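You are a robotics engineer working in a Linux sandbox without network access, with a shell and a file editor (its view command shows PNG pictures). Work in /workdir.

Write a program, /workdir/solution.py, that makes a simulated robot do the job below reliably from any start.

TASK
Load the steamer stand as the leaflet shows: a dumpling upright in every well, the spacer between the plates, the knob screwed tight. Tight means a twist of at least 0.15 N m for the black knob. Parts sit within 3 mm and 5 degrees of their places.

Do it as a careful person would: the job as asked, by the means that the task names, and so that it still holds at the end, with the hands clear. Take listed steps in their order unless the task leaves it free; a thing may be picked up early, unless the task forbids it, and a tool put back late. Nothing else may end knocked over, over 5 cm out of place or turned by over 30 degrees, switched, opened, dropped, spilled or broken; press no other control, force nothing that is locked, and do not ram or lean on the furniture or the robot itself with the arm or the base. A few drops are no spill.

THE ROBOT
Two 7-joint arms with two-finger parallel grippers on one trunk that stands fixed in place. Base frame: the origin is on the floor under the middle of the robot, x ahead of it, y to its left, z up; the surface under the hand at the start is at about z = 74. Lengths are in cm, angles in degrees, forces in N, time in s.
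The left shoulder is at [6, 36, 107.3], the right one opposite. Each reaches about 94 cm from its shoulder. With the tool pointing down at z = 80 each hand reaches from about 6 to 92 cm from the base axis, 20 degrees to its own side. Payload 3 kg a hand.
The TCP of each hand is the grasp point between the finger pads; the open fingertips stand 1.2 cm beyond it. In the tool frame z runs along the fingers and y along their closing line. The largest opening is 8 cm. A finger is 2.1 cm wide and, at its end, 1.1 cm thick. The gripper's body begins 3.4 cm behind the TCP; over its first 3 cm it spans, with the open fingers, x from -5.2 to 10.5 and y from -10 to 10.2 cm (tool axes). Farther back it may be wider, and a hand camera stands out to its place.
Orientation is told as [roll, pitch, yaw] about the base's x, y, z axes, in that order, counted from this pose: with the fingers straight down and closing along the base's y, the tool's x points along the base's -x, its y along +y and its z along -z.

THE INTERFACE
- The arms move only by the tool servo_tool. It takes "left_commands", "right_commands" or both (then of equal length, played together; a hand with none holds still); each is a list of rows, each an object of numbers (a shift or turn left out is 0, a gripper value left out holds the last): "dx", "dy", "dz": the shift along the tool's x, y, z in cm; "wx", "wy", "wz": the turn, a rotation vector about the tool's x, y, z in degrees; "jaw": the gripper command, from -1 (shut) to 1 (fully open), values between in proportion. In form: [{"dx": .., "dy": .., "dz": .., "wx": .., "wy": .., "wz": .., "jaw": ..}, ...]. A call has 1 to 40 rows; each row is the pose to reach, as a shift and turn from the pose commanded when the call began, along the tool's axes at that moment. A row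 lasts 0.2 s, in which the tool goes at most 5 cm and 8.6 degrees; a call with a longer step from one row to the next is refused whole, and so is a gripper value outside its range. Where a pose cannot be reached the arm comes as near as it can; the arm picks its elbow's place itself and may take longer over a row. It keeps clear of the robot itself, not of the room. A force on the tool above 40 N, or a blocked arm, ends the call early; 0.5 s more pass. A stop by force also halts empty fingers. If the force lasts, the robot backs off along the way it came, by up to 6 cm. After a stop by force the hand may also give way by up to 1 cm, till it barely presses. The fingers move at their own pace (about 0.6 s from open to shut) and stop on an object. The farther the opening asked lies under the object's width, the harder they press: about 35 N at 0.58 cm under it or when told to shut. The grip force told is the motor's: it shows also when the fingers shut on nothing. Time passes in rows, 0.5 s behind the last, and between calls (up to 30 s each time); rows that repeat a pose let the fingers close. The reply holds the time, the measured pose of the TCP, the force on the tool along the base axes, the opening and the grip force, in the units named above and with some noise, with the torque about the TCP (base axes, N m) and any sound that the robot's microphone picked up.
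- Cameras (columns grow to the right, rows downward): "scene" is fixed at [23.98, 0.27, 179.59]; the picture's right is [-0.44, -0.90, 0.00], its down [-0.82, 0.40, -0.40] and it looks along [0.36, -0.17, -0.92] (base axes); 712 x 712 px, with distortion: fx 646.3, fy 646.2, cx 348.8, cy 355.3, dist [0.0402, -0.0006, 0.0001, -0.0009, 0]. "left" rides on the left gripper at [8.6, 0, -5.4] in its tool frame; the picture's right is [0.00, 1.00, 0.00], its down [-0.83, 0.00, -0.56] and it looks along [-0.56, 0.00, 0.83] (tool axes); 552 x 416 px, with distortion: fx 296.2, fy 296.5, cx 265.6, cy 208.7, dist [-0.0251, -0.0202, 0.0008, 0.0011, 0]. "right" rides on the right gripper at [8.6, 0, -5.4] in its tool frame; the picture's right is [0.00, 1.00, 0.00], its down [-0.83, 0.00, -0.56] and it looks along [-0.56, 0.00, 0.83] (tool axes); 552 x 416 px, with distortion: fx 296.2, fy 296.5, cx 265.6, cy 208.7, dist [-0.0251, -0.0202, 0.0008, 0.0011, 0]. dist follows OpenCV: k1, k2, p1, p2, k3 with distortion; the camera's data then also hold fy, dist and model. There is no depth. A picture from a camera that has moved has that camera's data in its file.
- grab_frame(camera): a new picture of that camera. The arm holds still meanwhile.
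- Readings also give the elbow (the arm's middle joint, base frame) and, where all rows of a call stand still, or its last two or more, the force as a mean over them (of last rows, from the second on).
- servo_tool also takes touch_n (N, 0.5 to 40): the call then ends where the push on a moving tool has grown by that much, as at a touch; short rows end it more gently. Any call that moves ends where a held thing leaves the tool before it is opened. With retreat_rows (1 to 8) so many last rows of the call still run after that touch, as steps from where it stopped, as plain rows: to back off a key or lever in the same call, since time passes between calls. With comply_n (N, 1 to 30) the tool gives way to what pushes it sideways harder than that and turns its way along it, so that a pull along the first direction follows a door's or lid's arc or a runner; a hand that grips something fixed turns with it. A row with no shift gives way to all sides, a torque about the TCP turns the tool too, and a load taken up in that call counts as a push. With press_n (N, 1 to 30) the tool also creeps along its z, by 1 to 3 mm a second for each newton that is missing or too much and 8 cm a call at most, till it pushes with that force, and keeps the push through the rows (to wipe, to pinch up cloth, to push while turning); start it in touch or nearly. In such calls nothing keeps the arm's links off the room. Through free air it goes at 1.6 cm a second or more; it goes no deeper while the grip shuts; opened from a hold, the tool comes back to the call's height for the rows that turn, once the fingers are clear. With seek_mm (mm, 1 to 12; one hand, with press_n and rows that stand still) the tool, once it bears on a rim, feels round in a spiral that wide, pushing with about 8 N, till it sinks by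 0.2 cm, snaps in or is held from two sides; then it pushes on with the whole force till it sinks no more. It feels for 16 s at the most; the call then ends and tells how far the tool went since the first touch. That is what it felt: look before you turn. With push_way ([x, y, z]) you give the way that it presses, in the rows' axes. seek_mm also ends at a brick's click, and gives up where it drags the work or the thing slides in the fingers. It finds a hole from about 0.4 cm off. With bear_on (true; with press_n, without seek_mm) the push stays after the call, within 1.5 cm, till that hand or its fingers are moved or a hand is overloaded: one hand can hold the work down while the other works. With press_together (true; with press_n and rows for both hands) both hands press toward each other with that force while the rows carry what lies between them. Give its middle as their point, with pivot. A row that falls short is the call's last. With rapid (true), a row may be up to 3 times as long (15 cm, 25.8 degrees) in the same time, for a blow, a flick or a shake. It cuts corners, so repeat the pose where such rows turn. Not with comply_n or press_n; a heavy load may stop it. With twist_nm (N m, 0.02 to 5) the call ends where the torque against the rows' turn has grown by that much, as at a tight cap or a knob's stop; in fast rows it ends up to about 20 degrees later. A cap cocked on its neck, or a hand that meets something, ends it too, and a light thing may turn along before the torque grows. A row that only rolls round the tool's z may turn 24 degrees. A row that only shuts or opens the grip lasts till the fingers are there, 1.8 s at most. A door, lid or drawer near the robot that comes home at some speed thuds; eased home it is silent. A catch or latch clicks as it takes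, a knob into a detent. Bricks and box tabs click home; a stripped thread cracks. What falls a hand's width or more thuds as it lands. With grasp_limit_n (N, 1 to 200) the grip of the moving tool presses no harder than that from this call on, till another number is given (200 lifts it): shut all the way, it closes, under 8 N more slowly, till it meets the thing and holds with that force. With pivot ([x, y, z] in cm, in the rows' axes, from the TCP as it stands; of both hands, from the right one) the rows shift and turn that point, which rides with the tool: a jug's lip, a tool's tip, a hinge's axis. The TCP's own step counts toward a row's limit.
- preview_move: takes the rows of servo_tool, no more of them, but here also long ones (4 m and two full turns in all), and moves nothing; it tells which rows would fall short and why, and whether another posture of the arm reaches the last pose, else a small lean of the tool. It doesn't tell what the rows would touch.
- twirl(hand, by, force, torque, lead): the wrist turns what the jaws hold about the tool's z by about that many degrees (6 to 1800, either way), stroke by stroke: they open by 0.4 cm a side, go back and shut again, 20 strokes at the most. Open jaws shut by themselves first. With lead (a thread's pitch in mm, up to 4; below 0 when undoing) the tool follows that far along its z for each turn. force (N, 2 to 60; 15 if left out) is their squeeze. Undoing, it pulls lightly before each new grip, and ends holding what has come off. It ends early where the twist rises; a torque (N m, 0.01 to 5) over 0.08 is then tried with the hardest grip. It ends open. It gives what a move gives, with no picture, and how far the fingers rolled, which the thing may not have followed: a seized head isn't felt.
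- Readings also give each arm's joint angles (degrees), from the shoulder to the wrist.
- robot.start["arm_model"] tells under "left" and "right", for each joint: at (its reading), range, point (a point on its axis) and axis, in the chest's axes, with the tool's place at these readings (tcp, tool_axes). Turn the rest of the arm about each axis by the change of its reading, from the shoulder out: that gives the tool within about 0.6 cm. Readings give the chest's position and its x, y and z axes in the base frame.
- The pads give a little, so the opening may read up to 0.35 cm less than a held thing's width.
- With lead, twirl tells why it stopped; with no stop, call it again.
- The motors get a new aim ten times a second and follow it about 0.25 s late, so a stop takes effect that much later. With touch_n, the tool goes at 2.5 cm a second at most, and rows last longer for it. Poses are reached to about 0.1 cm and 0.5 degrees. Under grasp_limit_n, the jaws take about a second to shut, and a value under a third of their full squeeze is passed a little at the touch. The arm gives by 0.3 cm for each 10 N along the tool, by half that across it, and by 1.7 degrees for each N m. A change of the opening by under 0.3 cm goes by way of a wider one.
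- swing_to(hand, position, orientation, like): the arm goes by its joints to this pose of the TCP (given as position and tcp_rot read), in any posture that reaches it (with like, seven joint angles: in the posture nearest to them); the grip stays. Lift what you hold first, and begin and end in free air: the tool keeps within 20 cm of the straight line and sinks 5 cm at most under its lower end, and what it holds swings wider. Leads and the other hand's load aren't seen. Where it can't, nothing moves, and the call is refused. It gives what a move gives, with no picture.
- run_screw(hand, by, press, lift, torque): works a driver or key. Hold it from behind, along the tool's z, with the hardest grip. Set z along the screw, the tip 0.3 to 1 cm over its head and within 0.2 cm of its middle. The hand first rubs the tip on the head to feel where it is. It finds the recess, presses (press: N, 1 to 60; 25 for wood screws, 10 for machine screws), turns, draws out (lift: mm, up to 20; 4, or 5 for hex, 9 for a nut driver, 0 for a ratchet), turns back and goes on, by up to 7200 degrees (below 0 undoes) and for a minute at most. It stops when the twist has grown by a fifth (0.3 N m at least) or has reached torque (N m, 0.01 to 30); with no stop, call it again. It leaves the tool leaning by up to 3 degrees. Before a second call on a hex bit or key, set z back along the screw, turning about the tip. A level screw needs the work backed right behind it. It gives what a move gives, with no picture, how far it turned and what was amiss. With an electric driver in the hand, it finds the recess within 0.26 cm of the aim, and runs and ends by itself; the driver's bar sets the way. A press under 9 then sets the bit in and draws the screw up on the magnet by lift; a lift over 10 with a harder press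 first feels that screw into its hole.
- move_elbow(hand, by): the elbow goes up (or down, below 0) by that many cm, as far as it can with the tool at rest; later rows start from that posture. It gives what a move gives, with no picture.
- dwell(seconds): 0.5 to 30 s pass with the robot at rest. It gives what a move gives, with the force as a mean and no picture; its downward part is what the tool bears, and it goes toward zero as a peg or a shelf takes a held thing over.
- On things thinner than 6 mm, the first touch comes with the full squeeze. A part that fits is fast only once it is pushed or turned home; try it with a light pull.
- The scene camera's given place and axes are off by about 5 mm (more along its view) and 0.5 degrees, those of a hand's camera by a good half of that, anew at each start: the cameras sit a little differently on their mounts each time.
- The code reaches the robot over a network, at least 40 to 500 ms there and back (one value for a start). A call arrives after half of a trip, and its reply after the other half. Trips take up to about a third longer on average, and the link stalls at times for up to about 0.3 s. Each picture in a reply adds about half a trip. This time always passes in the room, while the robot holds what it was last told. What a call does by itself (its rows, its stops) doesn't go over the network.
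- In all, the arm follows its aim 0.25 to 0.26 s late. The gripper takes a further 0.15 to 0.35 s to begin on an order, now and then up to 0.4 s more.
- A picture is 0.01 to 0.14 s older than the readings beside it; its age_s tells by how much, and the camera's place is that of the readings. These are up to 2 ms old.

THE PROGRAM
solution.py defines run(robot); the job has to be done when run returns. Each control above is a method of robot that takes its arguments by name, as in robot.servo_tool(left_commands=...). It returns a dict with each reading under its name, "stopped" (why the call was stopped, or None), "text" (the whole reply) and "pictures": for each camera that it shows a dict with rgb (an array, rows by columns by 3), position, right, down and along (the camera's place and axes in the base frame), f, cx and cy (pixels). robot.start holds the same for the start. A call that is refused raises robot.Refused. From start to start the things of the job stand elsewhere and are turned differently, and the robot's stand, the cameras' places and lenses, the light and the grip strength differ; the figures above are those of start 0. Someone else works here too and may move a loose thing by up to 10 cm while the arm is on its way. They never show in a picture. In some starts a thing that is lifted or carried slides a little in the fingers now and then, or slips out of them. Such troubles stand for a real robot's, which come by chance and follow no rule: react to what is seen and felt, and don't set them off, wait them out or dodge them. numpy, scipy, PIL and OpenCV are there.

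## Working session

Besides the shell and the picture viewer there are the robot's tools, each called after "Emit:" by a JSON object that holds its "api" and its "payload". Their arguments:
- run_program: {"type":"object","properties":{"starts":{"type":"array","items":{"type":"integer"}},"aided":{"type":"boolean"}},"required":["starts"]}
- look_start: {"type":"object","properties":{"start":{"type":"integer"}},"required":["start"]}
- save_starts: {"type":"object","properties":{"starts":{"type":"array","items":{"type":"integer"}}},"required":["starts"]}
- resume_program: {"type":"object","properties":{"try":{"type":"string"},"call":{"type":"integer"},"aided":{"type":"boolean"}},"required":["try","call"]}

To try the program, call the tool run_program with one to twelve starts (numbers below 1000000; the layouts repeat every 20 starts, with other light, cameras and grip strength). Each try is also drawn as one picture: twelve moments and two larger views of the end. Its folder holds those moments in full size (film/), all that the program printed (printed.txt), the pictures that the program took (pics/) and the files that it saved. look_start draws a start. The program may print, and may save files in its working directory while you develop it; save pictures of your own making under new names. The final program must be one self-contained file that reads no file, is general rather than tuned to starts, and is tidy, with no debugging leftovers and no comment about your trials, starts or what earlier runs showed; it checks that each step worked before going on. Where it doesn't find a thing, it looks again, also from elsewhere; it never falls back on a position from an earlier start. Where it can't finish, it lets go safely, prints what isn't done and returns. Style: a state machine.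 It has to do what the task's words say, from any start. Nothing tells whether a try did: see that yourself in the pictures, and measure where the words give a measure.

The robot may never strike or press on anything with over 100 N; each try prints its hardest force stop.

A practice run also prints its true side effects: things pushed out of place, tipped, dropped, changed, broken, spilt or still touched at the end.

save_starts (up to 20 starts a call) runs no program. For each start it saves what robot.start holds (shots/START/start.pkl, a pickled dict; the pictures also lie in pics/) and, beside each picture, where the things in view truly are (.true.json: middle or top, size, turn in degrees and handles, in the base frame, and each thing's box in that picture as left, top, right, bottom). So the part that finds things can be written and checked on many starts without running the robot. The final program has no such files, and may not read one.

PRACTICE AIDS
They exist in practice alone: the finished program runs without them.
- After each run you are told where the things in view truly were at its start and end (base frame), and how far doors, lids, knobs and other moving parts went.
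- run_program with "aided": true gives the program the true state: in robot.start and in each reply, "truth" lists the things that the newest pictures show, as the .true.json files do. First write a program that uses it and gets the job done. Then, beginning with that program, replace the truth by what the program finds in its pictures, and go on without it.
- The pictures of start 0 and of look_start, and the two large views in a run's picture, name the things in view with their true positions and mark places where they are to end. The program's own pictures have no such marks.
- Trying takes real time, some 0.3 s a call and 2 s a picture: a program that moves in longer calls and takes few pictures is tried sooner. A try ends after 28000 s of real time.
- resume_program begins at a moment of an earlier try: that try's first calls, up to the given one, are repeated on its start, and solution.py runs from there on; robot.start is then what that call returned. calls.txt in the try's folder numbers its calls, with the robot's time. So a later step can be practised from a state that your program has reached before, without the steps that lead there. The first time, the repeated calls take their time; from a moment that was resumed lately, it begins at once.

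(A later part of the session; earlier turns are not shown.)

```bash
cd /workdir; cat src/p4_job.py
```

```text
# ---------------------------------------------------------------- the job

# Ahead of the table's middle, to the hand's own side, and the yaw toward that side.
SURVEY_STATIONS = ((0, 26, 0), (12, 26, 0), (-10, 26, 0), (4, 19, 0), (4, 36, 0), (8, 22, -150))
# Yaw from the outward direction, tilt, and the stand's place ahead of and beside the hand.
CALIBRATION_VIEWS = ((0, 0, 0, 0), (-80, 0, 4, -8), (-80, 22, -5, 8), (0, -10, 12, 0), (80, 22, -5, -8), (80, 0, 4, 8))
ON_ROD = (1, 1, 0.1, 0, 1, 1)
LOOSELY_ON_ROD = (1, 1, 1, 0, 3, 3)
ALONG_ROD = (0.1, 0.1, 1, 0, 0, 0)


class Job:
    """The state machine: each state is a method that checks its own outcome and returns the next state."""

    def __init__(self, robot):
        readings = dict(robot.start)
        self.left, self.right = self.arms = Arm(robot, readings, 'left'), Arm(robot, readings, 'right')
        self.level = TABLE_GUESS
        self.stand = None     # its place on the board
        self.tiers = []       # the yaws of the plates on it
        self.filled = set()   # (tier, well) of the dumplings in it
        self.spacer_on = self.knob_on = self.tight = False
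        self.goes = 0         # at tightening
        self.leeway = LEEWAY[0]
        self.loose = []       # the parts that are still on the board
        self.suspect = None   # a part that may be lying on its side
        self.fallen = []      # places of toppled parts that are left until there is more room
        self.blocked = None   # the place of a part that the stand keeps the hands from
        self.scenery = None   # spheres on the outline of whatever else stands on the table
        self.board = None     # its corners
        self.mapped = False   # whether these two are from a look that showed every part
        self.origin = None    # where the carried part can be put back
        self.offset = None    # of the carried part's underside, in the tool frame
        self.turn = None      # of the carried part, from the hand's yaw
        self.tilt = None      # of the hand when the carried part is upright
        self.setbacks = 0
        self.pending = None   # the state to go on with once all is in order

    # ------------------------------------------------------------ what is where

    def top(self):
        """The uppermost of stand and plates."""
        if not self.tiers:
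            return Part(STAND, upright(self.stand))
        return Part(PLATE, upright(self.stand + UP * TIER_SEATS[len(self.tiers) - 1], self.tiers[-1]))

    def well(self, tier, well):
        return self.stand + WELL_CIRCLE * heading(self.tiers[tier] + 120 * well) + UP * (TIER_SEATS[tier] + WELL_FLOOR)

    def wanted(self):
        return {PLATE: 2 - len(self.tiers), KNOB: 1 - self.knob_on, SPACER: 1 - self.spacer_on,
                DUMPLING: 6 - len(self.filled)}

    def empty_wells(self, wells):
        if wells:
            self.filled -= wells
            self.pending = self.dumplings

    def on_board(self, kind):
        return [part for part in self.loose if part.kind is kind]

    def has_fallen(self, part):
        return any(span(part.pose, place) < 1.5 for place in self.fallen)

    def obstacles(self, place):
        """Spheres for all that the hand must keep clear of while it works on a part at this place."""
        parts = self.loose + [Part(DUMPLING, self.well(*well)) for well in self.filled]
        parts += [Part(PLATE, self.stand + UP * seat) for seat in TIER_SEATS[:len(self.tiers)]]
        if span(place, self.stand) > 1.2:
            parts += [Part(STAND, self.stand)] + [Part(SPACER, self.stand + UP * SPACER_SEAT)] * self.spacer_on
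            parts += [Part(KNOB, self.stand + UP * KNOB_SEAT)] * self.knob_on
        bodies = [self.scenery]
        for part in parts:
            if np.linalg.norm(part.pose[:3] - place[:3]) > 1.5:
                # Of a plate that the part stands on, only the hub counts.
                bears = (part.kind is PLATE and span(place, part.pose) < PLATE.radius + 0.4
                         and 0.2 < place[2] - part.pose[2] < 1.5)
                bodies.append(part.body()[-1:] if bears else part.body())
        return np.vstack(bodies)

    def margin(self, place):
        """How far a place is inside the board's edge."""
        return cv2.pointPolygonTest(self.board, (float(place[0]), float(place[1])), True)

    def board_spots(self, near):
        """Places well inside the board's edge, the nearest first."""
        cells = grid(near, 30, 40)[::3, ::3].reshape(-1, 2)
        cells = cells[np.argsort(np.linalg.norm(cells - near[:2], axis=1))]
        return (np.r_[cell, self.level] for cell in cells if self.margin(cell) > 6.5)

    def free_spots(self, part, room, arm, reach):
        """Places within an arm's reach where a part would have this room round it, the nearest first."""
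        others = [other for other in self.loose + [self.top()] if other is not part]
        return (spot for spot in self.board_spots(part.pose) if span(spot, arm.shoulder) < reach
                and all(span(spot, other.pose) > other.kind.radius + room for other in others))

    def suits_stand(self, place, spare=0.0):
        """Whether both hands reach the stand at this place and have room between it and the loose parts."""
        gaps = [span(place, part.pose) - PLATE.radius - part.kind.radius - (1 if part.kind is PLATE else 3)
                for part in self.loose]
        return min(gaps + [76.5 - span(place, arm.shoulder) for arm in self.arms]) > spare

    # ------------------------------------------------------------ looking

    def look_over_table(self):
        """Finds the stand and the parts still to be loaded, from as many places as that takes."""
        middle = 55 if self.stand is None else self.stand[0] - 3
        cells, views = grid((middle + 12, 0), 42, 68), []
        for ahead, aside, yaw in SURVEY_STATIONS:
            for arm in self.arms:
                arm.open(8)
                arm.go(np.array([middle + ahead, arm.side * aside, self.level + 38]), arm.side * yaw, 10)
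                views.append(arm.look())
                if not self.mapped and len(views) <= 2:
                    arm.wood = views[-1].wood = views[-1].wood_tone(cells, self.level)
            if not self.mapped:
                self.board = find_board(views, cells, self.level)
            complete = self.take_stock(views, cells)
            if complete and (self.mapped or len(views) > 2):
                break
        for arm in self.arms:
            self.park(arm)
        if self.stand is None:
            raise Setback('the stand is not in view')
        if not self.mapped:
            self.map_scenery(views, cells)
            self.mapped = complete

    def take_stock(self, views, cells):
        """Takes the best spots of each kind for the parts; tells whether all are there."""
        def spots(kind, height, covers=()):
            found = [spot for view in views for spot in view.spots(kind, cells, height, covers)]
            return [place for score, place in sorted(found, key=lambda spot: -spot[0])
                    if score > 0.6 and self.margin(place) > -1]

        top = self.top() if self.tiers else Part(STAND, UP * self.level)
        places = [place for place in spots(top.kind, top.pose[2]) if not self.tiers or span(place, self.stand) < 12]
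        if places and (not self.tiers or span(places[0], self.stand) > 5):
            self.stand = places[0] * FLAT + UP * self.level
        elif self.stand is None:
            return False
        stack = [(self.stand + UP * (seat + height), radius) for seat in TIER_SEATS[:len(self.tiers)]
                 for height, radius in ((PLATE.waist, PLATE.radius + 0.2), (3, 6.3))]
        self.loose = []
        for kind, count in self.wanted().items():
            for place in spots(kind, self.level, stack) if count else ():
                apart = all(span(place, part.pose) > kind.radius + part.kind.radius - 1
                            for part in self.loose + [Part(STAND, self.stand)])
                if apart and len(self.on_board(kind)) < count:
                    self.loose.append(Part(kind, upright(place)))
        return bool(places) and len(self.loose) == sum(self.wanted().values())

    def map_scenery(self, views, cells):
        """The tray and whatever stands behind the board count as tall obstacles."""
        masks = [view.colours(cells, self.level) for view in views]
        seen, ground, blue = (np.any([mask[name] for mask in masks], axis=0) for name in ('seen', 'ground', 'blue'))
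        depth = min(np.diff(self.board, axis=0), key=np.linalg.norm)
        corners = (self.board + depth * np.sign(depth[0]) - cells[0, 0]) / CELL
        behind = cv2.fillConvexPoly(np.zeros(seen.shape, np.uint8), np.int32(corners[:, ::-1]), 1) > 0
        other = ring_mean(seen & ~ground & (blue | behind), 0, 1.25) > 0.95
        for part in self.loose + [self.top()]:
            other &= np.linalg.norm(cells - part.pose[:2], axis=2) > part.kind.radius + 2
        outlines = cv2.findContours(np.uint8(other), cv2.RETR_EXTERNAL, cv2.CHAIN_APPROX_NONE)[0]
        self.scenery = np.array([[*cells[row, column], self.level + height, 2.2]
                                 for outline in outlines if len(outline) > 40
                                 for column, row in outline[::8, 0] for height in range(1, 27, 3)]).reshape(-1, 4)

    def sight(self, arm, part):
        """Measures a part on the board that was only spotted from afar."""
        view, kind = arm.look(), part.kind
        spots = view.spots(kind, grid(part.pose, kind.radius + 5, kind.radius + 5), self.level)
        guesses = [place for _, place in spots if span(place, part.pose) < 2.5] + [part.pose]
        pose, score = max((measure(view, kind, upright(guess)) for guess in guesses), key=lambda found: found[1])
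        if score < 0.38:
            raise Setback(f'the {kind.name} is not where it was')
        part.pose, part.views = pose, [view]

    def sight_stack(self, view, doubt=0.0):
        """Measures the stand's place and its top plate's yaw; returns its shift. A shift within doubt is ignored."""
        top = self.top()
        pose = search(view, top, ON_ROD if self.tiers else ON_BOARD)
        if pose is None and len(self.on_board(PLATE)) < self.wanted()[PLATE]:
            pose = search(view, Part(PLATE, upright(self.stand + UP * TIER_SEATS[len(self.tiers)])), ON_ROD)
            if pose is not None:
                self.tiers.append(pose[3])
        if pose is None:
            raise Setback('the stand is not where it was')
        if span(pose, top.pose) >= doubt:
            self.stand = pose[:3] * FLAT + UP * self.level
            if self.tiers:
                self.tiers[-1] += wrap(pose[3] - self.tiers[-1], 120)
        return span(pose, top.pose)

    def circle(self, arm, place, back=0, tilt=0):
        """Views of a place from three sides."""
        self.use(arm).open(8)
        views = []
        for yaw in arm.outward(place) + np.array([-80, 0, 80]):
            self.travel(arm, place[:3] - back * heading(yaw), yaw, tilt, extra=0.4 * (place[2] - self.level) - 1)
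            views.append(arm.look())
        return views

    def view_stack(self, arm):
        """Looks down on the stand, from another side after each setback, until it is at rest; returns that view."""
        self.use(arm)
        for _ in range(5):
            over = span(arm.position, self.stand) < 7
            yaw = arm.yaw if over else arm.outward(self.stand) + wrap(45 * self.setbacks, 135)
            self.travel(arm, self.stand + heading(yaw), yaw, 10, extra=3 * len(self.tiers))
            view = arm.look()
            if self.sight_stack(view) < 0.2:
                return view
        raise Setback('the stand does not come to rest')

    def sits_on_rod(self, view, kind, seat):
        pose, score = measure(view, kind, upright(self.stand + UP * seat), ALONG_ROD)
        return bool(score > 0.68 and abs(pose[2] - self.level - seat) < 0.5)

    def watch_stand(self, watcher, before=None):
        """The stand's pose as the other hand sees it, which must be where it was before."""
        top = self.top()
        pose, score = measure(watcher.look(), top.kind, top.pose)
        if score < 0.4 or span(pose, top.pose) > 0.6 or (before is not None and span(pose, before) > 0.15):
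            raise Setback('the stand has moved')
        return pose

    def sight_lower_plate(self):
        """Measures the lower plate's yaw under the upper one, since the stand may have turned meanwhile."""
        arm = self.use(self.arms[(self.setbacks + 1) % 2])
        self.stand_by(arm)
        view = arm.look()
        upper, upper_score = measure(view, PLATE, self.top().pose, ON_ROD)
        yaw, score = covered_plate(view, upper[:3] - UP * (TIER_SEATS[1] - TIER_SEATS[0]))
        if min(upper_score, score) < 0.5:
            raise Setback('the two plates cannot be made out from the side')
        self.tiers[0] += wrap(yaw - self.tiers[0], 120)

    def plate_in_hand(self, arm, offset, turn):
        """Measures the carried plate, given about how it is held; returns its offset and turn in the tool frame."""
        angles = Rotation.from_matrix(arm.axes @ turn).as_euler('zyx', degrees=True)
        pose, score = measure(arm.look(), PLATE, np.r_[arm.position + arm.axes @ offset, angles], LOOSELY_ON_ROD)
        if score < 0.5:
            raise Setback('the plate has slid in the fingers')
        return (pose[:3] - arm.position) @ arm.axes, arm.axes.T @ turn_of(pose).as_matrix()

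    # ------------------------------------------------------------ moving

    def rise(self, arm):
        if arm.position[2] < self.level + TRAVEL - 1:
            arm.go(arm.position * FLAT + UP * (self.level + TRAVEL), step=2.5)

    def travel(self, arm, place, yaw, tilt, extra=0.0):
        """Goes over a place, high enough to carry anything over the stand."""
        self.rise(arm)
        place = place[:3] * FLAT + UP * self.level
        arm.go(place + UP * (TRAVEL + extra), yaw, tilt, step=3 if arm.load else 4)
        if arm.twisted and not arm.load:
            arm.go(place + UP * PARKED)
            arm.untwist()
            arm.go(place + UP * (TRAVEL + extra), yaw, tilt)

    def park(self, arm):
        """Takes a hand to its own side, at most a little beyond the board's end, where a wall may be near."""
        middle = 0 if self.board is None else self.board[:, 1].mean()
        place = np.array([59, arm.side * min(51, 50 + arm.side * middle), self.level + PARKED])
        if np.linalg.norm(arm.position - place) > 2:
            self.rise(arm)
            arm.go(place, 0, 0)
        if arm.twisted:
            arm.untwist()

    def stand_by(self, arm):
        """Takes a hand to where it sees the stand from the side, clear of the other one's work."""
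        self.rise(arm)
        arm.go(self.stand + 28 * heading(100 * arm.side) + 22 * UP, -80 * arm.side, -15)

    def other(self, arm):
        return self.right if arm is self.left else self.left
< truncated lines 281-504 >
...   options.append((costs.min() + span(spot, part.pose) / 20, upright(spot, yaws[costs.argmin()])))
        _, goal = first(sorted(options, key=lambda option: option[0]), f'no place is free for the {part.kind.name}')
        self.origin = goal[:3]
        self.set_down(arm, goal)

    def mount_plate(self, tilts, wells_toward):
        """Puts a plate on the rod with a well toward a direction. The other hand watches the stand meanwhile."""
        seat = TIER_SEATS[len(self.tiers)]
        goal = upright(self.stand + UP * seat, wells_toward)
        arm = self.fetch(PLATE, goal, tilts)
        turn = arm.axes.T @ turn_of(upright(self.origin, arm.yaw + self.turn)).as_matrix()
        taken, turn = self.plate_in_hand(arm, self.offset, turn)
        yaw = self.best_yaw(arm, goal)
        self.rise(arm)

        watcher = self.other(arm)
        self.stand_by(watcher)
        watched = self.watch_stand(watcher)
        self.travel(arm, self.aim(self.stand, yaw), yaw, self.tilt)
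        now, turn = self.plate_in_hand(arm, taken, turn)
        self.offset = self.offset + now - taken
        axes = arm.axes @ turn
        self.tilt = arm.tilt - np.degrees(np.arcsin(axes[:, 2] @ heading(yaw)))
        yaw = arm.yaw - wrap(bearing(axes[:, 0]) - wells_toward, 120)
        arm.go(self.aim(self.stand + UP * (STUD_TOP + 1.3), yaw), yaw, self.tilt)
        self.watch_stand(watcher, watched)

        self.thread(arm, seat)
        self.tiers.append(wells_toward)
        arm.slide(seat + 0.9 - self.load_height(arm), 0.4, touch_n=6)
        self.lower_and_let_go(arm, self.level + seat)
        self.park(watcher)

    def check_top_plate(self):
        view = self.view_stack(self.left)
        pose, _ = measure(view, PLATE, self.top().pose, LOOSELY_ON_ROD)
        if abs(pose[2] - self.top().pose[2]) > 0.5:
            raise Setback('the plate is not on its seat')

    def grip_knob(self):
        """Grips the knob on the stud with the wrist wound back; returns the arm."""
        arm = self.use(self.left)
        yaw = arm.yaws(self.stand)[-1]
        arm.open(KNOB.gape)
        if span(arm.position, self.stand) < 1.5 and abs(arm.tilt) < 3:
            arm.slide(self.level + KNOB_GRIP + 1.5 - arm.position[2], 1)
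            arm.roll(arm.yaw - yaw)
        else:
            self.travel(arm, self.stand, yaw, 0)
        if self.sight_stack(arm.look()) > 1:
            raise Setback('the stand has moved')
        arm.go(self.stand + UP * KNOB_GRIP, yaw, 0, step=1, touch_n=5)
        arm.settle(self.stand + UP * KNOB_GRIP, tolerance=0.1)
        arm.grip(KNOB)
        arm.load = None
        return arm

    def clear_hands(self):
        """Puts back what is held and takes both hands away."""
        for arm in sorted(self.arms, key=lambda arm: arm.load is not None):
            if arm.load is STAND or (arm.load and span(self.load_place(arm), self.origin) < 1):
                self.lower_and_let_go(arm, self.origin[2])
            elif arm.load:
                self.set_down(arm, self.origin)
            elif arm.position[2] < self.level + TRAVEL - 1 and arm.read('opening') < 5:
                arm.open(max(arm.read('opening') + 1, 4))
            self.park(arm)

    # ------------------------------------------------------------ the states

    def begin(self):
        for arm in self.arms:  # on a level line, since a hand may be just over a sill or a shelf
            arm.go(arm.position * [1, 0, 1] + [0, arm.side * 26, 0])
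        self.look_over_table()
        return self.calibrate

    def calibrate(self):
        """Finds how each hand's camera sits on its mount, and the board's height, from views of the stand."""
        levels = []
        for arm in (self.right, self.left):
            self.use(arm).open(8)
            views = []
            for turn, tilt, ahead, aside in CALIBRATION_VIEWS:
                yaw = arm.outward(self.stand) + turn
                self.travel(arm, self.stand - ahead * heading(yaw) - aside * heading(yaw + 90), yaw, tilt, extra=1)
                arm.slide(0, 1)
                views.append(arm.look())
                places = [place for _, place in views[-1].spots(STAND, grid(self.stand, 10, 10), self.level)]
                if not places or span(places[0], self.stand) > 2.5:
                    raise Setback('the stand has moved')
            pose, mount, score = fit(views, STAND.shape, upright(self.stand), (2, 2, 2, 0, 0, 0),
                                     (24, 12, 6, 3, 2, 2), MOUNT_SLACK)
            if score < 0.8:
                raise Setback('the views of the stand do not agree')
            levels.append(pose[2])
            arm.mount, self.stand = mount, pose[:3]
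        self.level = self.stand[2] = np.mean(levels)
        for part in self.loose:
            part.pose[2] = self.level
        self.pending = self.lower_plate
        return self.make_room

    def make_room(self):
        """Moves the stand a little where it is too far for one hand or too close to another part."""
        self.view_stack(self.left)
        blocked, self.blocked = self.blocked, None
        spot = next((spot for spot in self.board_spots(self.stand) if self.suits_stand(spot, 0.7)
                     and (blocked is None or span(spot, blocked) > span(self.stand, blocked) + 4)), None)
        if spot is None or self.knob_on or (blocked is None and self.suits_stand(self.stand)):
            return self.stand_up if self.suspect else self.gather_strays
        arm, part, yaw, tilt = self.grip_in_place(Part(STAND, upright(self.stand)))
        self.hover(arm, part, yaw, tilt)
        if self.sight_stack(arm.look()) > 0.5:
            raise Setback('the stand has moved')
        self.straddle(arm, part, yaw, tilt)
        self.close_on(arm, part, tilt)
        self.set_down(arm, spot)
        return self.make_room

    def lower_plate(self):
        if not self.tiers:
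            self.view_stack(self.left)
            self.mount_plate((ROD_TILT,), self.right.outward(self.stand) + 60)
        self.check_top_plate()
        return self.dumplings

    def dumplings(self):
        """Puts one more dumpling into the top plate."""
        tier = len(self.tiers) - 1
        for well in [(tier, k) for k in range(3) if (tier, k) not in self.filled][:1]:
            arm = self.fetch(DUMPLING, self.over_well(DUMPLING, well), DUMPLING.tilts)
            self.carry_to(arm, lambda: self.over_well(DUMPLING, well))
            self.seat_dumpling(arm, well)
        self.leeway = LEEWAY[0]
        return self.check_wells

    def check_wells(self):
        """Sets right a dumpling that is a little off the middle of its well."""
        view, tier = self.view_stack(self.right), len(self.tiers) - 1
        for well in [well for well in self.filled if well[0] == tier]:
            pose, score = measure(view, ON_PLATE, upright(self.well(*well)), doubt=0.6)
            if score < 0.55 or span(pose, self.well(*well)) > 0.4:
                self.empty_wells({well})
                raise Setback('a dumpling does not stand in its well')
            if span(pose, self.well(*well)) > self.leeway:
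                arm, *grip = self.grip_in_place(Part(ON_PLATE, pose))
                self.grasp(arm, *grip)
                arm.slide(0.8, 0.4)
                self.seat_dumpling(arm, well)
                self.leeway = min(self.leeway + 0.02, LEEWAY[1])
                return self.check_wells
        if len(self.filled) < 3 * len(self.tiers):
            return self.dumplings
        if not tier:
            return self.spacer
        return self.finish if self.tight else self.screw if self.knob_on else self.knob

    def spacer(self):
        self.spacer_on = self.sits_on_rod(self.view_stack(self.right), SPACER, SPACER_SEAT)
        if self.spacer_on:
            return self.upper_plate
        arm = self.fetch(SPACER, self.stand + UP * SPACER_RELEASE, SPACER.tilts)
        self.carry_to(arm, lambda: self.stand + UP * SPACER_RELEASE)
        self.thread(arm, SPACER_RELEASE + 0.8)
        arm.slide(SPACER_RELEASE - self.load_height(arm), 0.4, touch_n=4)
        self.let_go(arm)
        return self.spacer

    def upper_plate(self):
        if len(self.tiers) < 2:
            self.view_stack(self.left)
            self.mount_plate(PLATE.tilts[:4], self.tiers[0] + STAGGER)
        self.check_top_plate()
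        return self.stagger

    def stagger(self):
        """Turns the upper plate until its wells stand between those of the lower one."""
        self.sight_lower_plate()
        error = wrap(self.tiers[1] - self.tiers[0] - STAGGER, 120)
        if abs(error) < 2:
            return self.dumplings
        arm, *grip = self.grip_in_place(self.top())
        self.grasp(arm, *grip)
        arm.slide(0.3, 0.3)
        arm.go(arm.position, arm.yaw - error)
        self.lower_and_let_go(arm, self.origin[2])
        return self.upper_plate

    def knob(self):
        """Sets the knob on the stud and turns it until its thread holds against a light pull."""
        arm = self.fetch(KNOB, self.stand + UP * STUD_TOP, (0,))
        for _ in range(3):
            self.carry_to(arm, lambda: self.stand + UP * STUD_TOP, arm.yaws(self.stand)[-1:])
            self.touch_stud(arm, 1.0)
            arm.roll(STROKE, press_n=3)
            if arm.slide(1.0, 0.1, touch_n=5):
                self.knob_on = True
                arm.open(KNOB.gape)
                return self.screw
        raise Setback('the thread of the knob has not caught')

    def screw(self):
        """One stroke on the knob, which ends early where the knob meets its seat."""
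        arm = self.grip_knob()
        seated = arm.roll(STROKE, wait=1, press_n=4, twist_nm=SEATED_NM)
        arm.open(KNOB.gape)
        return self.tighten if seated else self.screw

    def tighten(self):
        """Turns slowly until the torque is reached, pressing down so that the stand does not turn along."""
        arm = self.grip_knob()
        press = min(0.5 * arm.read('finger_force'), 15)
        torque = TIGHT_NM[min(self.goes, len(TIGHT_NM) - 1)]
        self.goes += 1
        if arm.roll(40, pace=2, wait=5, press_n=press, twist_nm=torque) and 'torque grew' in arm.readings['stopped']:
            arm.roll(4, pace=2, press_n=press)
            self.tight = True
        arm.open(KNOB.gape)
        return self.check_knob if self.tight else self.screw

    def check_knob(self):
        if not self.sits_on_rod(self.view_stack(self.left), KNOB, KNOB_SEAT):
            raise Setback('the knob is not on its seat')
        self.leeway = LEEWAY[1]
        return self.check_wells

    def finish(self):
        self.clear_hands()
        print('The steamer stand is loaded and its knob is tight.')

    def recover(self):
        self.clear_hands()
        self.look_over_table()
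        return self.pending if self.pending in (self.begin, self.calibrate) else self.make_room

    def stand_up(self):
        """Takes a toppled part across its axis and rocks it up. Without room for that, it waits or is moved."""
        kind, guess, self.suspect = self.suspect.kind, self.suspect.pose, None
        places = [part.pose for part in self.on_board(kind) if span(part.pose, guess) < 4]
        place = min(places or [guess], key=lambda pose: span(pose, guess))
        part = toppled(self.circle(self.arms_for(place)[0], place, back=8, tilt=-15), kind, place)
        if not part:
            return self.gather_strays
        ways = [way for arm in self.arms for way in self.rockings(arm, part)]
        if ways:
            _, arm, yaw, before, after = min(ways, key=lambda way: way[0])
            self.grasp(arm, part, yaw, before)
            arm.slide(2, 0.5)
            self.tilt, self.offset = after, -part.kind.grip_height(after) * UP @ attitude(0, after)
            arm.go(arm.position, yaw, after)
            self.lower_and_let_go(arm, self.level)
        elif self.has_fallen(part):
            arm, *grip = self.grip_in_place(part)
            self.grasp(arm, *grip)
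            self.set_aside(arm, part)
            self.fallen.append(self.origin)
        else:
            self.fallen.append(part.pose)
            return self.gather_strays
        self.suspect = Part(kind, upright(self.origin))
        return self.recover

    def gather_strays(self):
        """Looks on the plates for dumplings that have fallen there, and puts them back on the board."""
        short = len(self.on_board(DUMPLING)) < self.wanted()[DUMPLING]
        seated = {well: self.well(*well) for well in self.filled if well[0] == len(self.tiers) - 1}
        unseen = set(seated)
        for plate in [self.top()] * bool(self.tiers) + self.on_board(PLATE) * short:
            strays = []
            for score, place in dumplings_on(self.circle(self.arms_for(plate.pose)[0], plate.pose), plate.pose):
                known = {well for well in unseen if span(place, seated[well]) < 1.5}
                unseen -= known
                if not known and score > (0.3 if short else 0.36):
                    strays.append(Part(ON_PLATE, upright(place)))
            if strays:
                self.loose += strays
                # A stray that is wedged in gets free once its neighbour is taken off.
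                neighbours = [Part(ON_PLATE, upright(place)) for place in seated.values()
                              if span(place, strays[0].pose) < 6]
                arm, part, yaw, tilt = self.grip_in_place(*strays, *neighbours)
                self.hover(arm, part, yaw, tilt)
                self.straddle(arm, part, yaw, tilt)
                self.close_on(arm, part, tilt)
                self.empty_wells({well for well in seated if span(seated[well], part.pose) < 1.5})
                self.set_aside(arm, part)
                self.suspect = Part(DUMPLING, upright(self.origin))
                return self.recover
        self.empty_wells(unseen)
        return self.recover if unseen else self.pending

    def give_up(self):
        for _ in range(3):
            with suppress(Setback, self.left.robot.Refused):
                self.clear_hands()
        missing = [f'{kind.name} ({count})' for kind, count in self.wanted().items() if count]
        print(f'Not done. Still to be loaded: {", ".join(missing) or "nothing"}.',
              'The last check failed.' if self.tight else 'The knob is not tight.')

    def after_setback(self, state, trouble):
        print(f'{state.__name__}: {trouble}')
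        self.setbacks += 1
        if state not in (self.recover, self.make_room, self.stand_up, self.gather_strays):
            self.pending = state
        return self.recover if self.setbacks <= MAX_SETBACKS else self.give_up


def run(robot):
    job = Job(robot)
    state = job.begin
    for _ in range(MAX_STEPS):
        try:
            state = state()
        except (Setback, robot.Refused) as trouble:
            state = job.after_setback(state, trouble)
        if state is None:
            return
    job.give_up()
```

```bash
cd /workdir; cp -r src src_038; cmp solution.py src/sol.py && echo same; cat dev/chk.py; cat dev/ends.py; cat dev/lower.py
```

```text
same
import sys,numpy as np
def wrap(a,p): return (a+p/2)%p-p/2
# start: upper(x,y,yaw), lower(x,y,yaw), upper dumplings, lower dumplings, knob
def check(n,up,lo,du,dl,k):
    def off(p,d):
        return min(np.hypot(d[0]-p[0]-4.6*np.cos(np.radians(p[2]+90+120*i)),d[1]-p[1]-4.6*np.sin(np.radians(p[2]+90+120*i))) for i in range(3))
    print(n,'stagger err %+.0f'%wrap(up[2]-lo[2]-60,120),'upper',['%.2f'%off(up,d) for d in du],'lower',['%.2f'%off(lo,d) for d in dl],'knob %.2f'%np.hypot(k[0]-up[0],k[1]-up[1]))
if __name__=='__main__':
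    check(108,(67.6,-4.6,-61),(67.6,-4.7,118),[(71.5,-2.4),(63.7,-2.1),(67.6,-9.2)],[(63.6,-6.7)],(67.6,-4.6))
    check(109,(61.5,11.3,-65),(61.5,11.2,-5),[(57.8,14),(65.6,13.3),(61.1,6.8)],[(57.4,9.3),(65.2,8.6)],(61.5,11.3))
    check(110,(52.6,2.8,-54),(52.6,2.8,125),[(56.4,5.5),(53,-1.7),(48.3,4.6)],[(52.3,7.3),(48.9,0)],(52.5,2.8))
    check(111,(55.6,2.2,-58),(55.6,2.2,2),[(51.5,4.4),(55.7,-2.3),(59.4,4.8)],[(51.7,-.2),(55.3,6.9),(59.7,.2)],(55.6,2.2))
    check(112,(59.8,2.6,-60),(59.8,2.6,0),[(59.9,-2),(55.9,4.9),(63.8,4.9)],[(56,.2)],(59.8,2.6))
    check(113,(56,-3.4,-177),(56,-3.4,3),[(51.9,-1.2),(56.3,-7.9),(59.9,-.9)],[(52.1,-5.9)],(56,-3.3))
    check(114,(55.8,11.3,-169),(55.8,11.4,133),[(56.6,6.8),(51.4,12.9),(59.3,14.4)],[(52.4,8.2),(54.8,15.9)],(55.8,11.4))
    check(115,(55.3,7.1,-50),(55.3,7.1,11),[(51,8.7),(56.1,2.6),(58.9,10)],[(51.9,4.1)],(55.3,7))
    check(116,(61.5,7.3,-58),(61.4,7.3,2),[(57.4,9.5),(61.6,2.7),(65.4,9.8)],[(57.5,4.9),(65.6,5.3)],(61.4,7.3))
    check(117,(66.2,-3.2,-67),(66.2,-3.2,-127),[(62.5,-.3),(65.7,-7.7),(70.3,-1.3)],[(62,-4.9),(70,-5.9)],(66.2,-3.1))
    check(118,(60.8,-2.8,-60),(60.9,-2.8,0),[(56.8,-.5),(64.8,-.4),(60.8,-7.3)],[(56.9,-5.1)],(60.8,-2.8))
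    check(119,(60.7,6.7,-56),(60.8,6.6,4),[(56.7,8.8),(64.5,9.3),(61,2.2)],[(57,4.1)],(60.7,6.7))
import sys,glob,cv2,numpy as np
from mont import mont
ims=[];labs=[]
for r in sorted(glob.glob('/workdir/runs/'+sys.argv[1])):
    f=sorted(glob.glob(r+'/pics/*.png'))[-1]; ims.append(cv2.imread(f)); labs.append(r.split('/')[-1]+' '+f.split('/')[-1])
mont(ims,4,'a.png',0.75,labels=labs)
import sys,glob,cv2,json,numpy as np
from mont import mont
def pics(r):
    out=[]
    for f in sorted(glob.glob(r+'/pics/*.png')):
        if 'scene' in f or '/000_' in f: continue
        j=json.load(open(f[:-4]+'.json')); out.append((f,np.array(j['position']),np.array(j['along'])))
    return out
if __name__=='__main__':
    ims=[];labs=[]
    for r in sorted(glob.glob('/workdir/runs/'+sys.argv[1])):
        P=pics(r); w=[i for i,(f,p,a) in enumerate(P) if abs(a[2]+0.654)<0.02 and 98<p[2]<101.5]
        i=w[-1]
        k=[k for k in range(i) if abs(P[k][2][2]+0.912)<0.02 and 100<P[k][1][2]<104][-1]
        ims.append(cv2.imread(P[k][0])); labs.append(r.split('/')[-1]+' '+P[k][0].split('/')[-1])
    mont(ims,4,'a.png',0.75,labels=labs)
```

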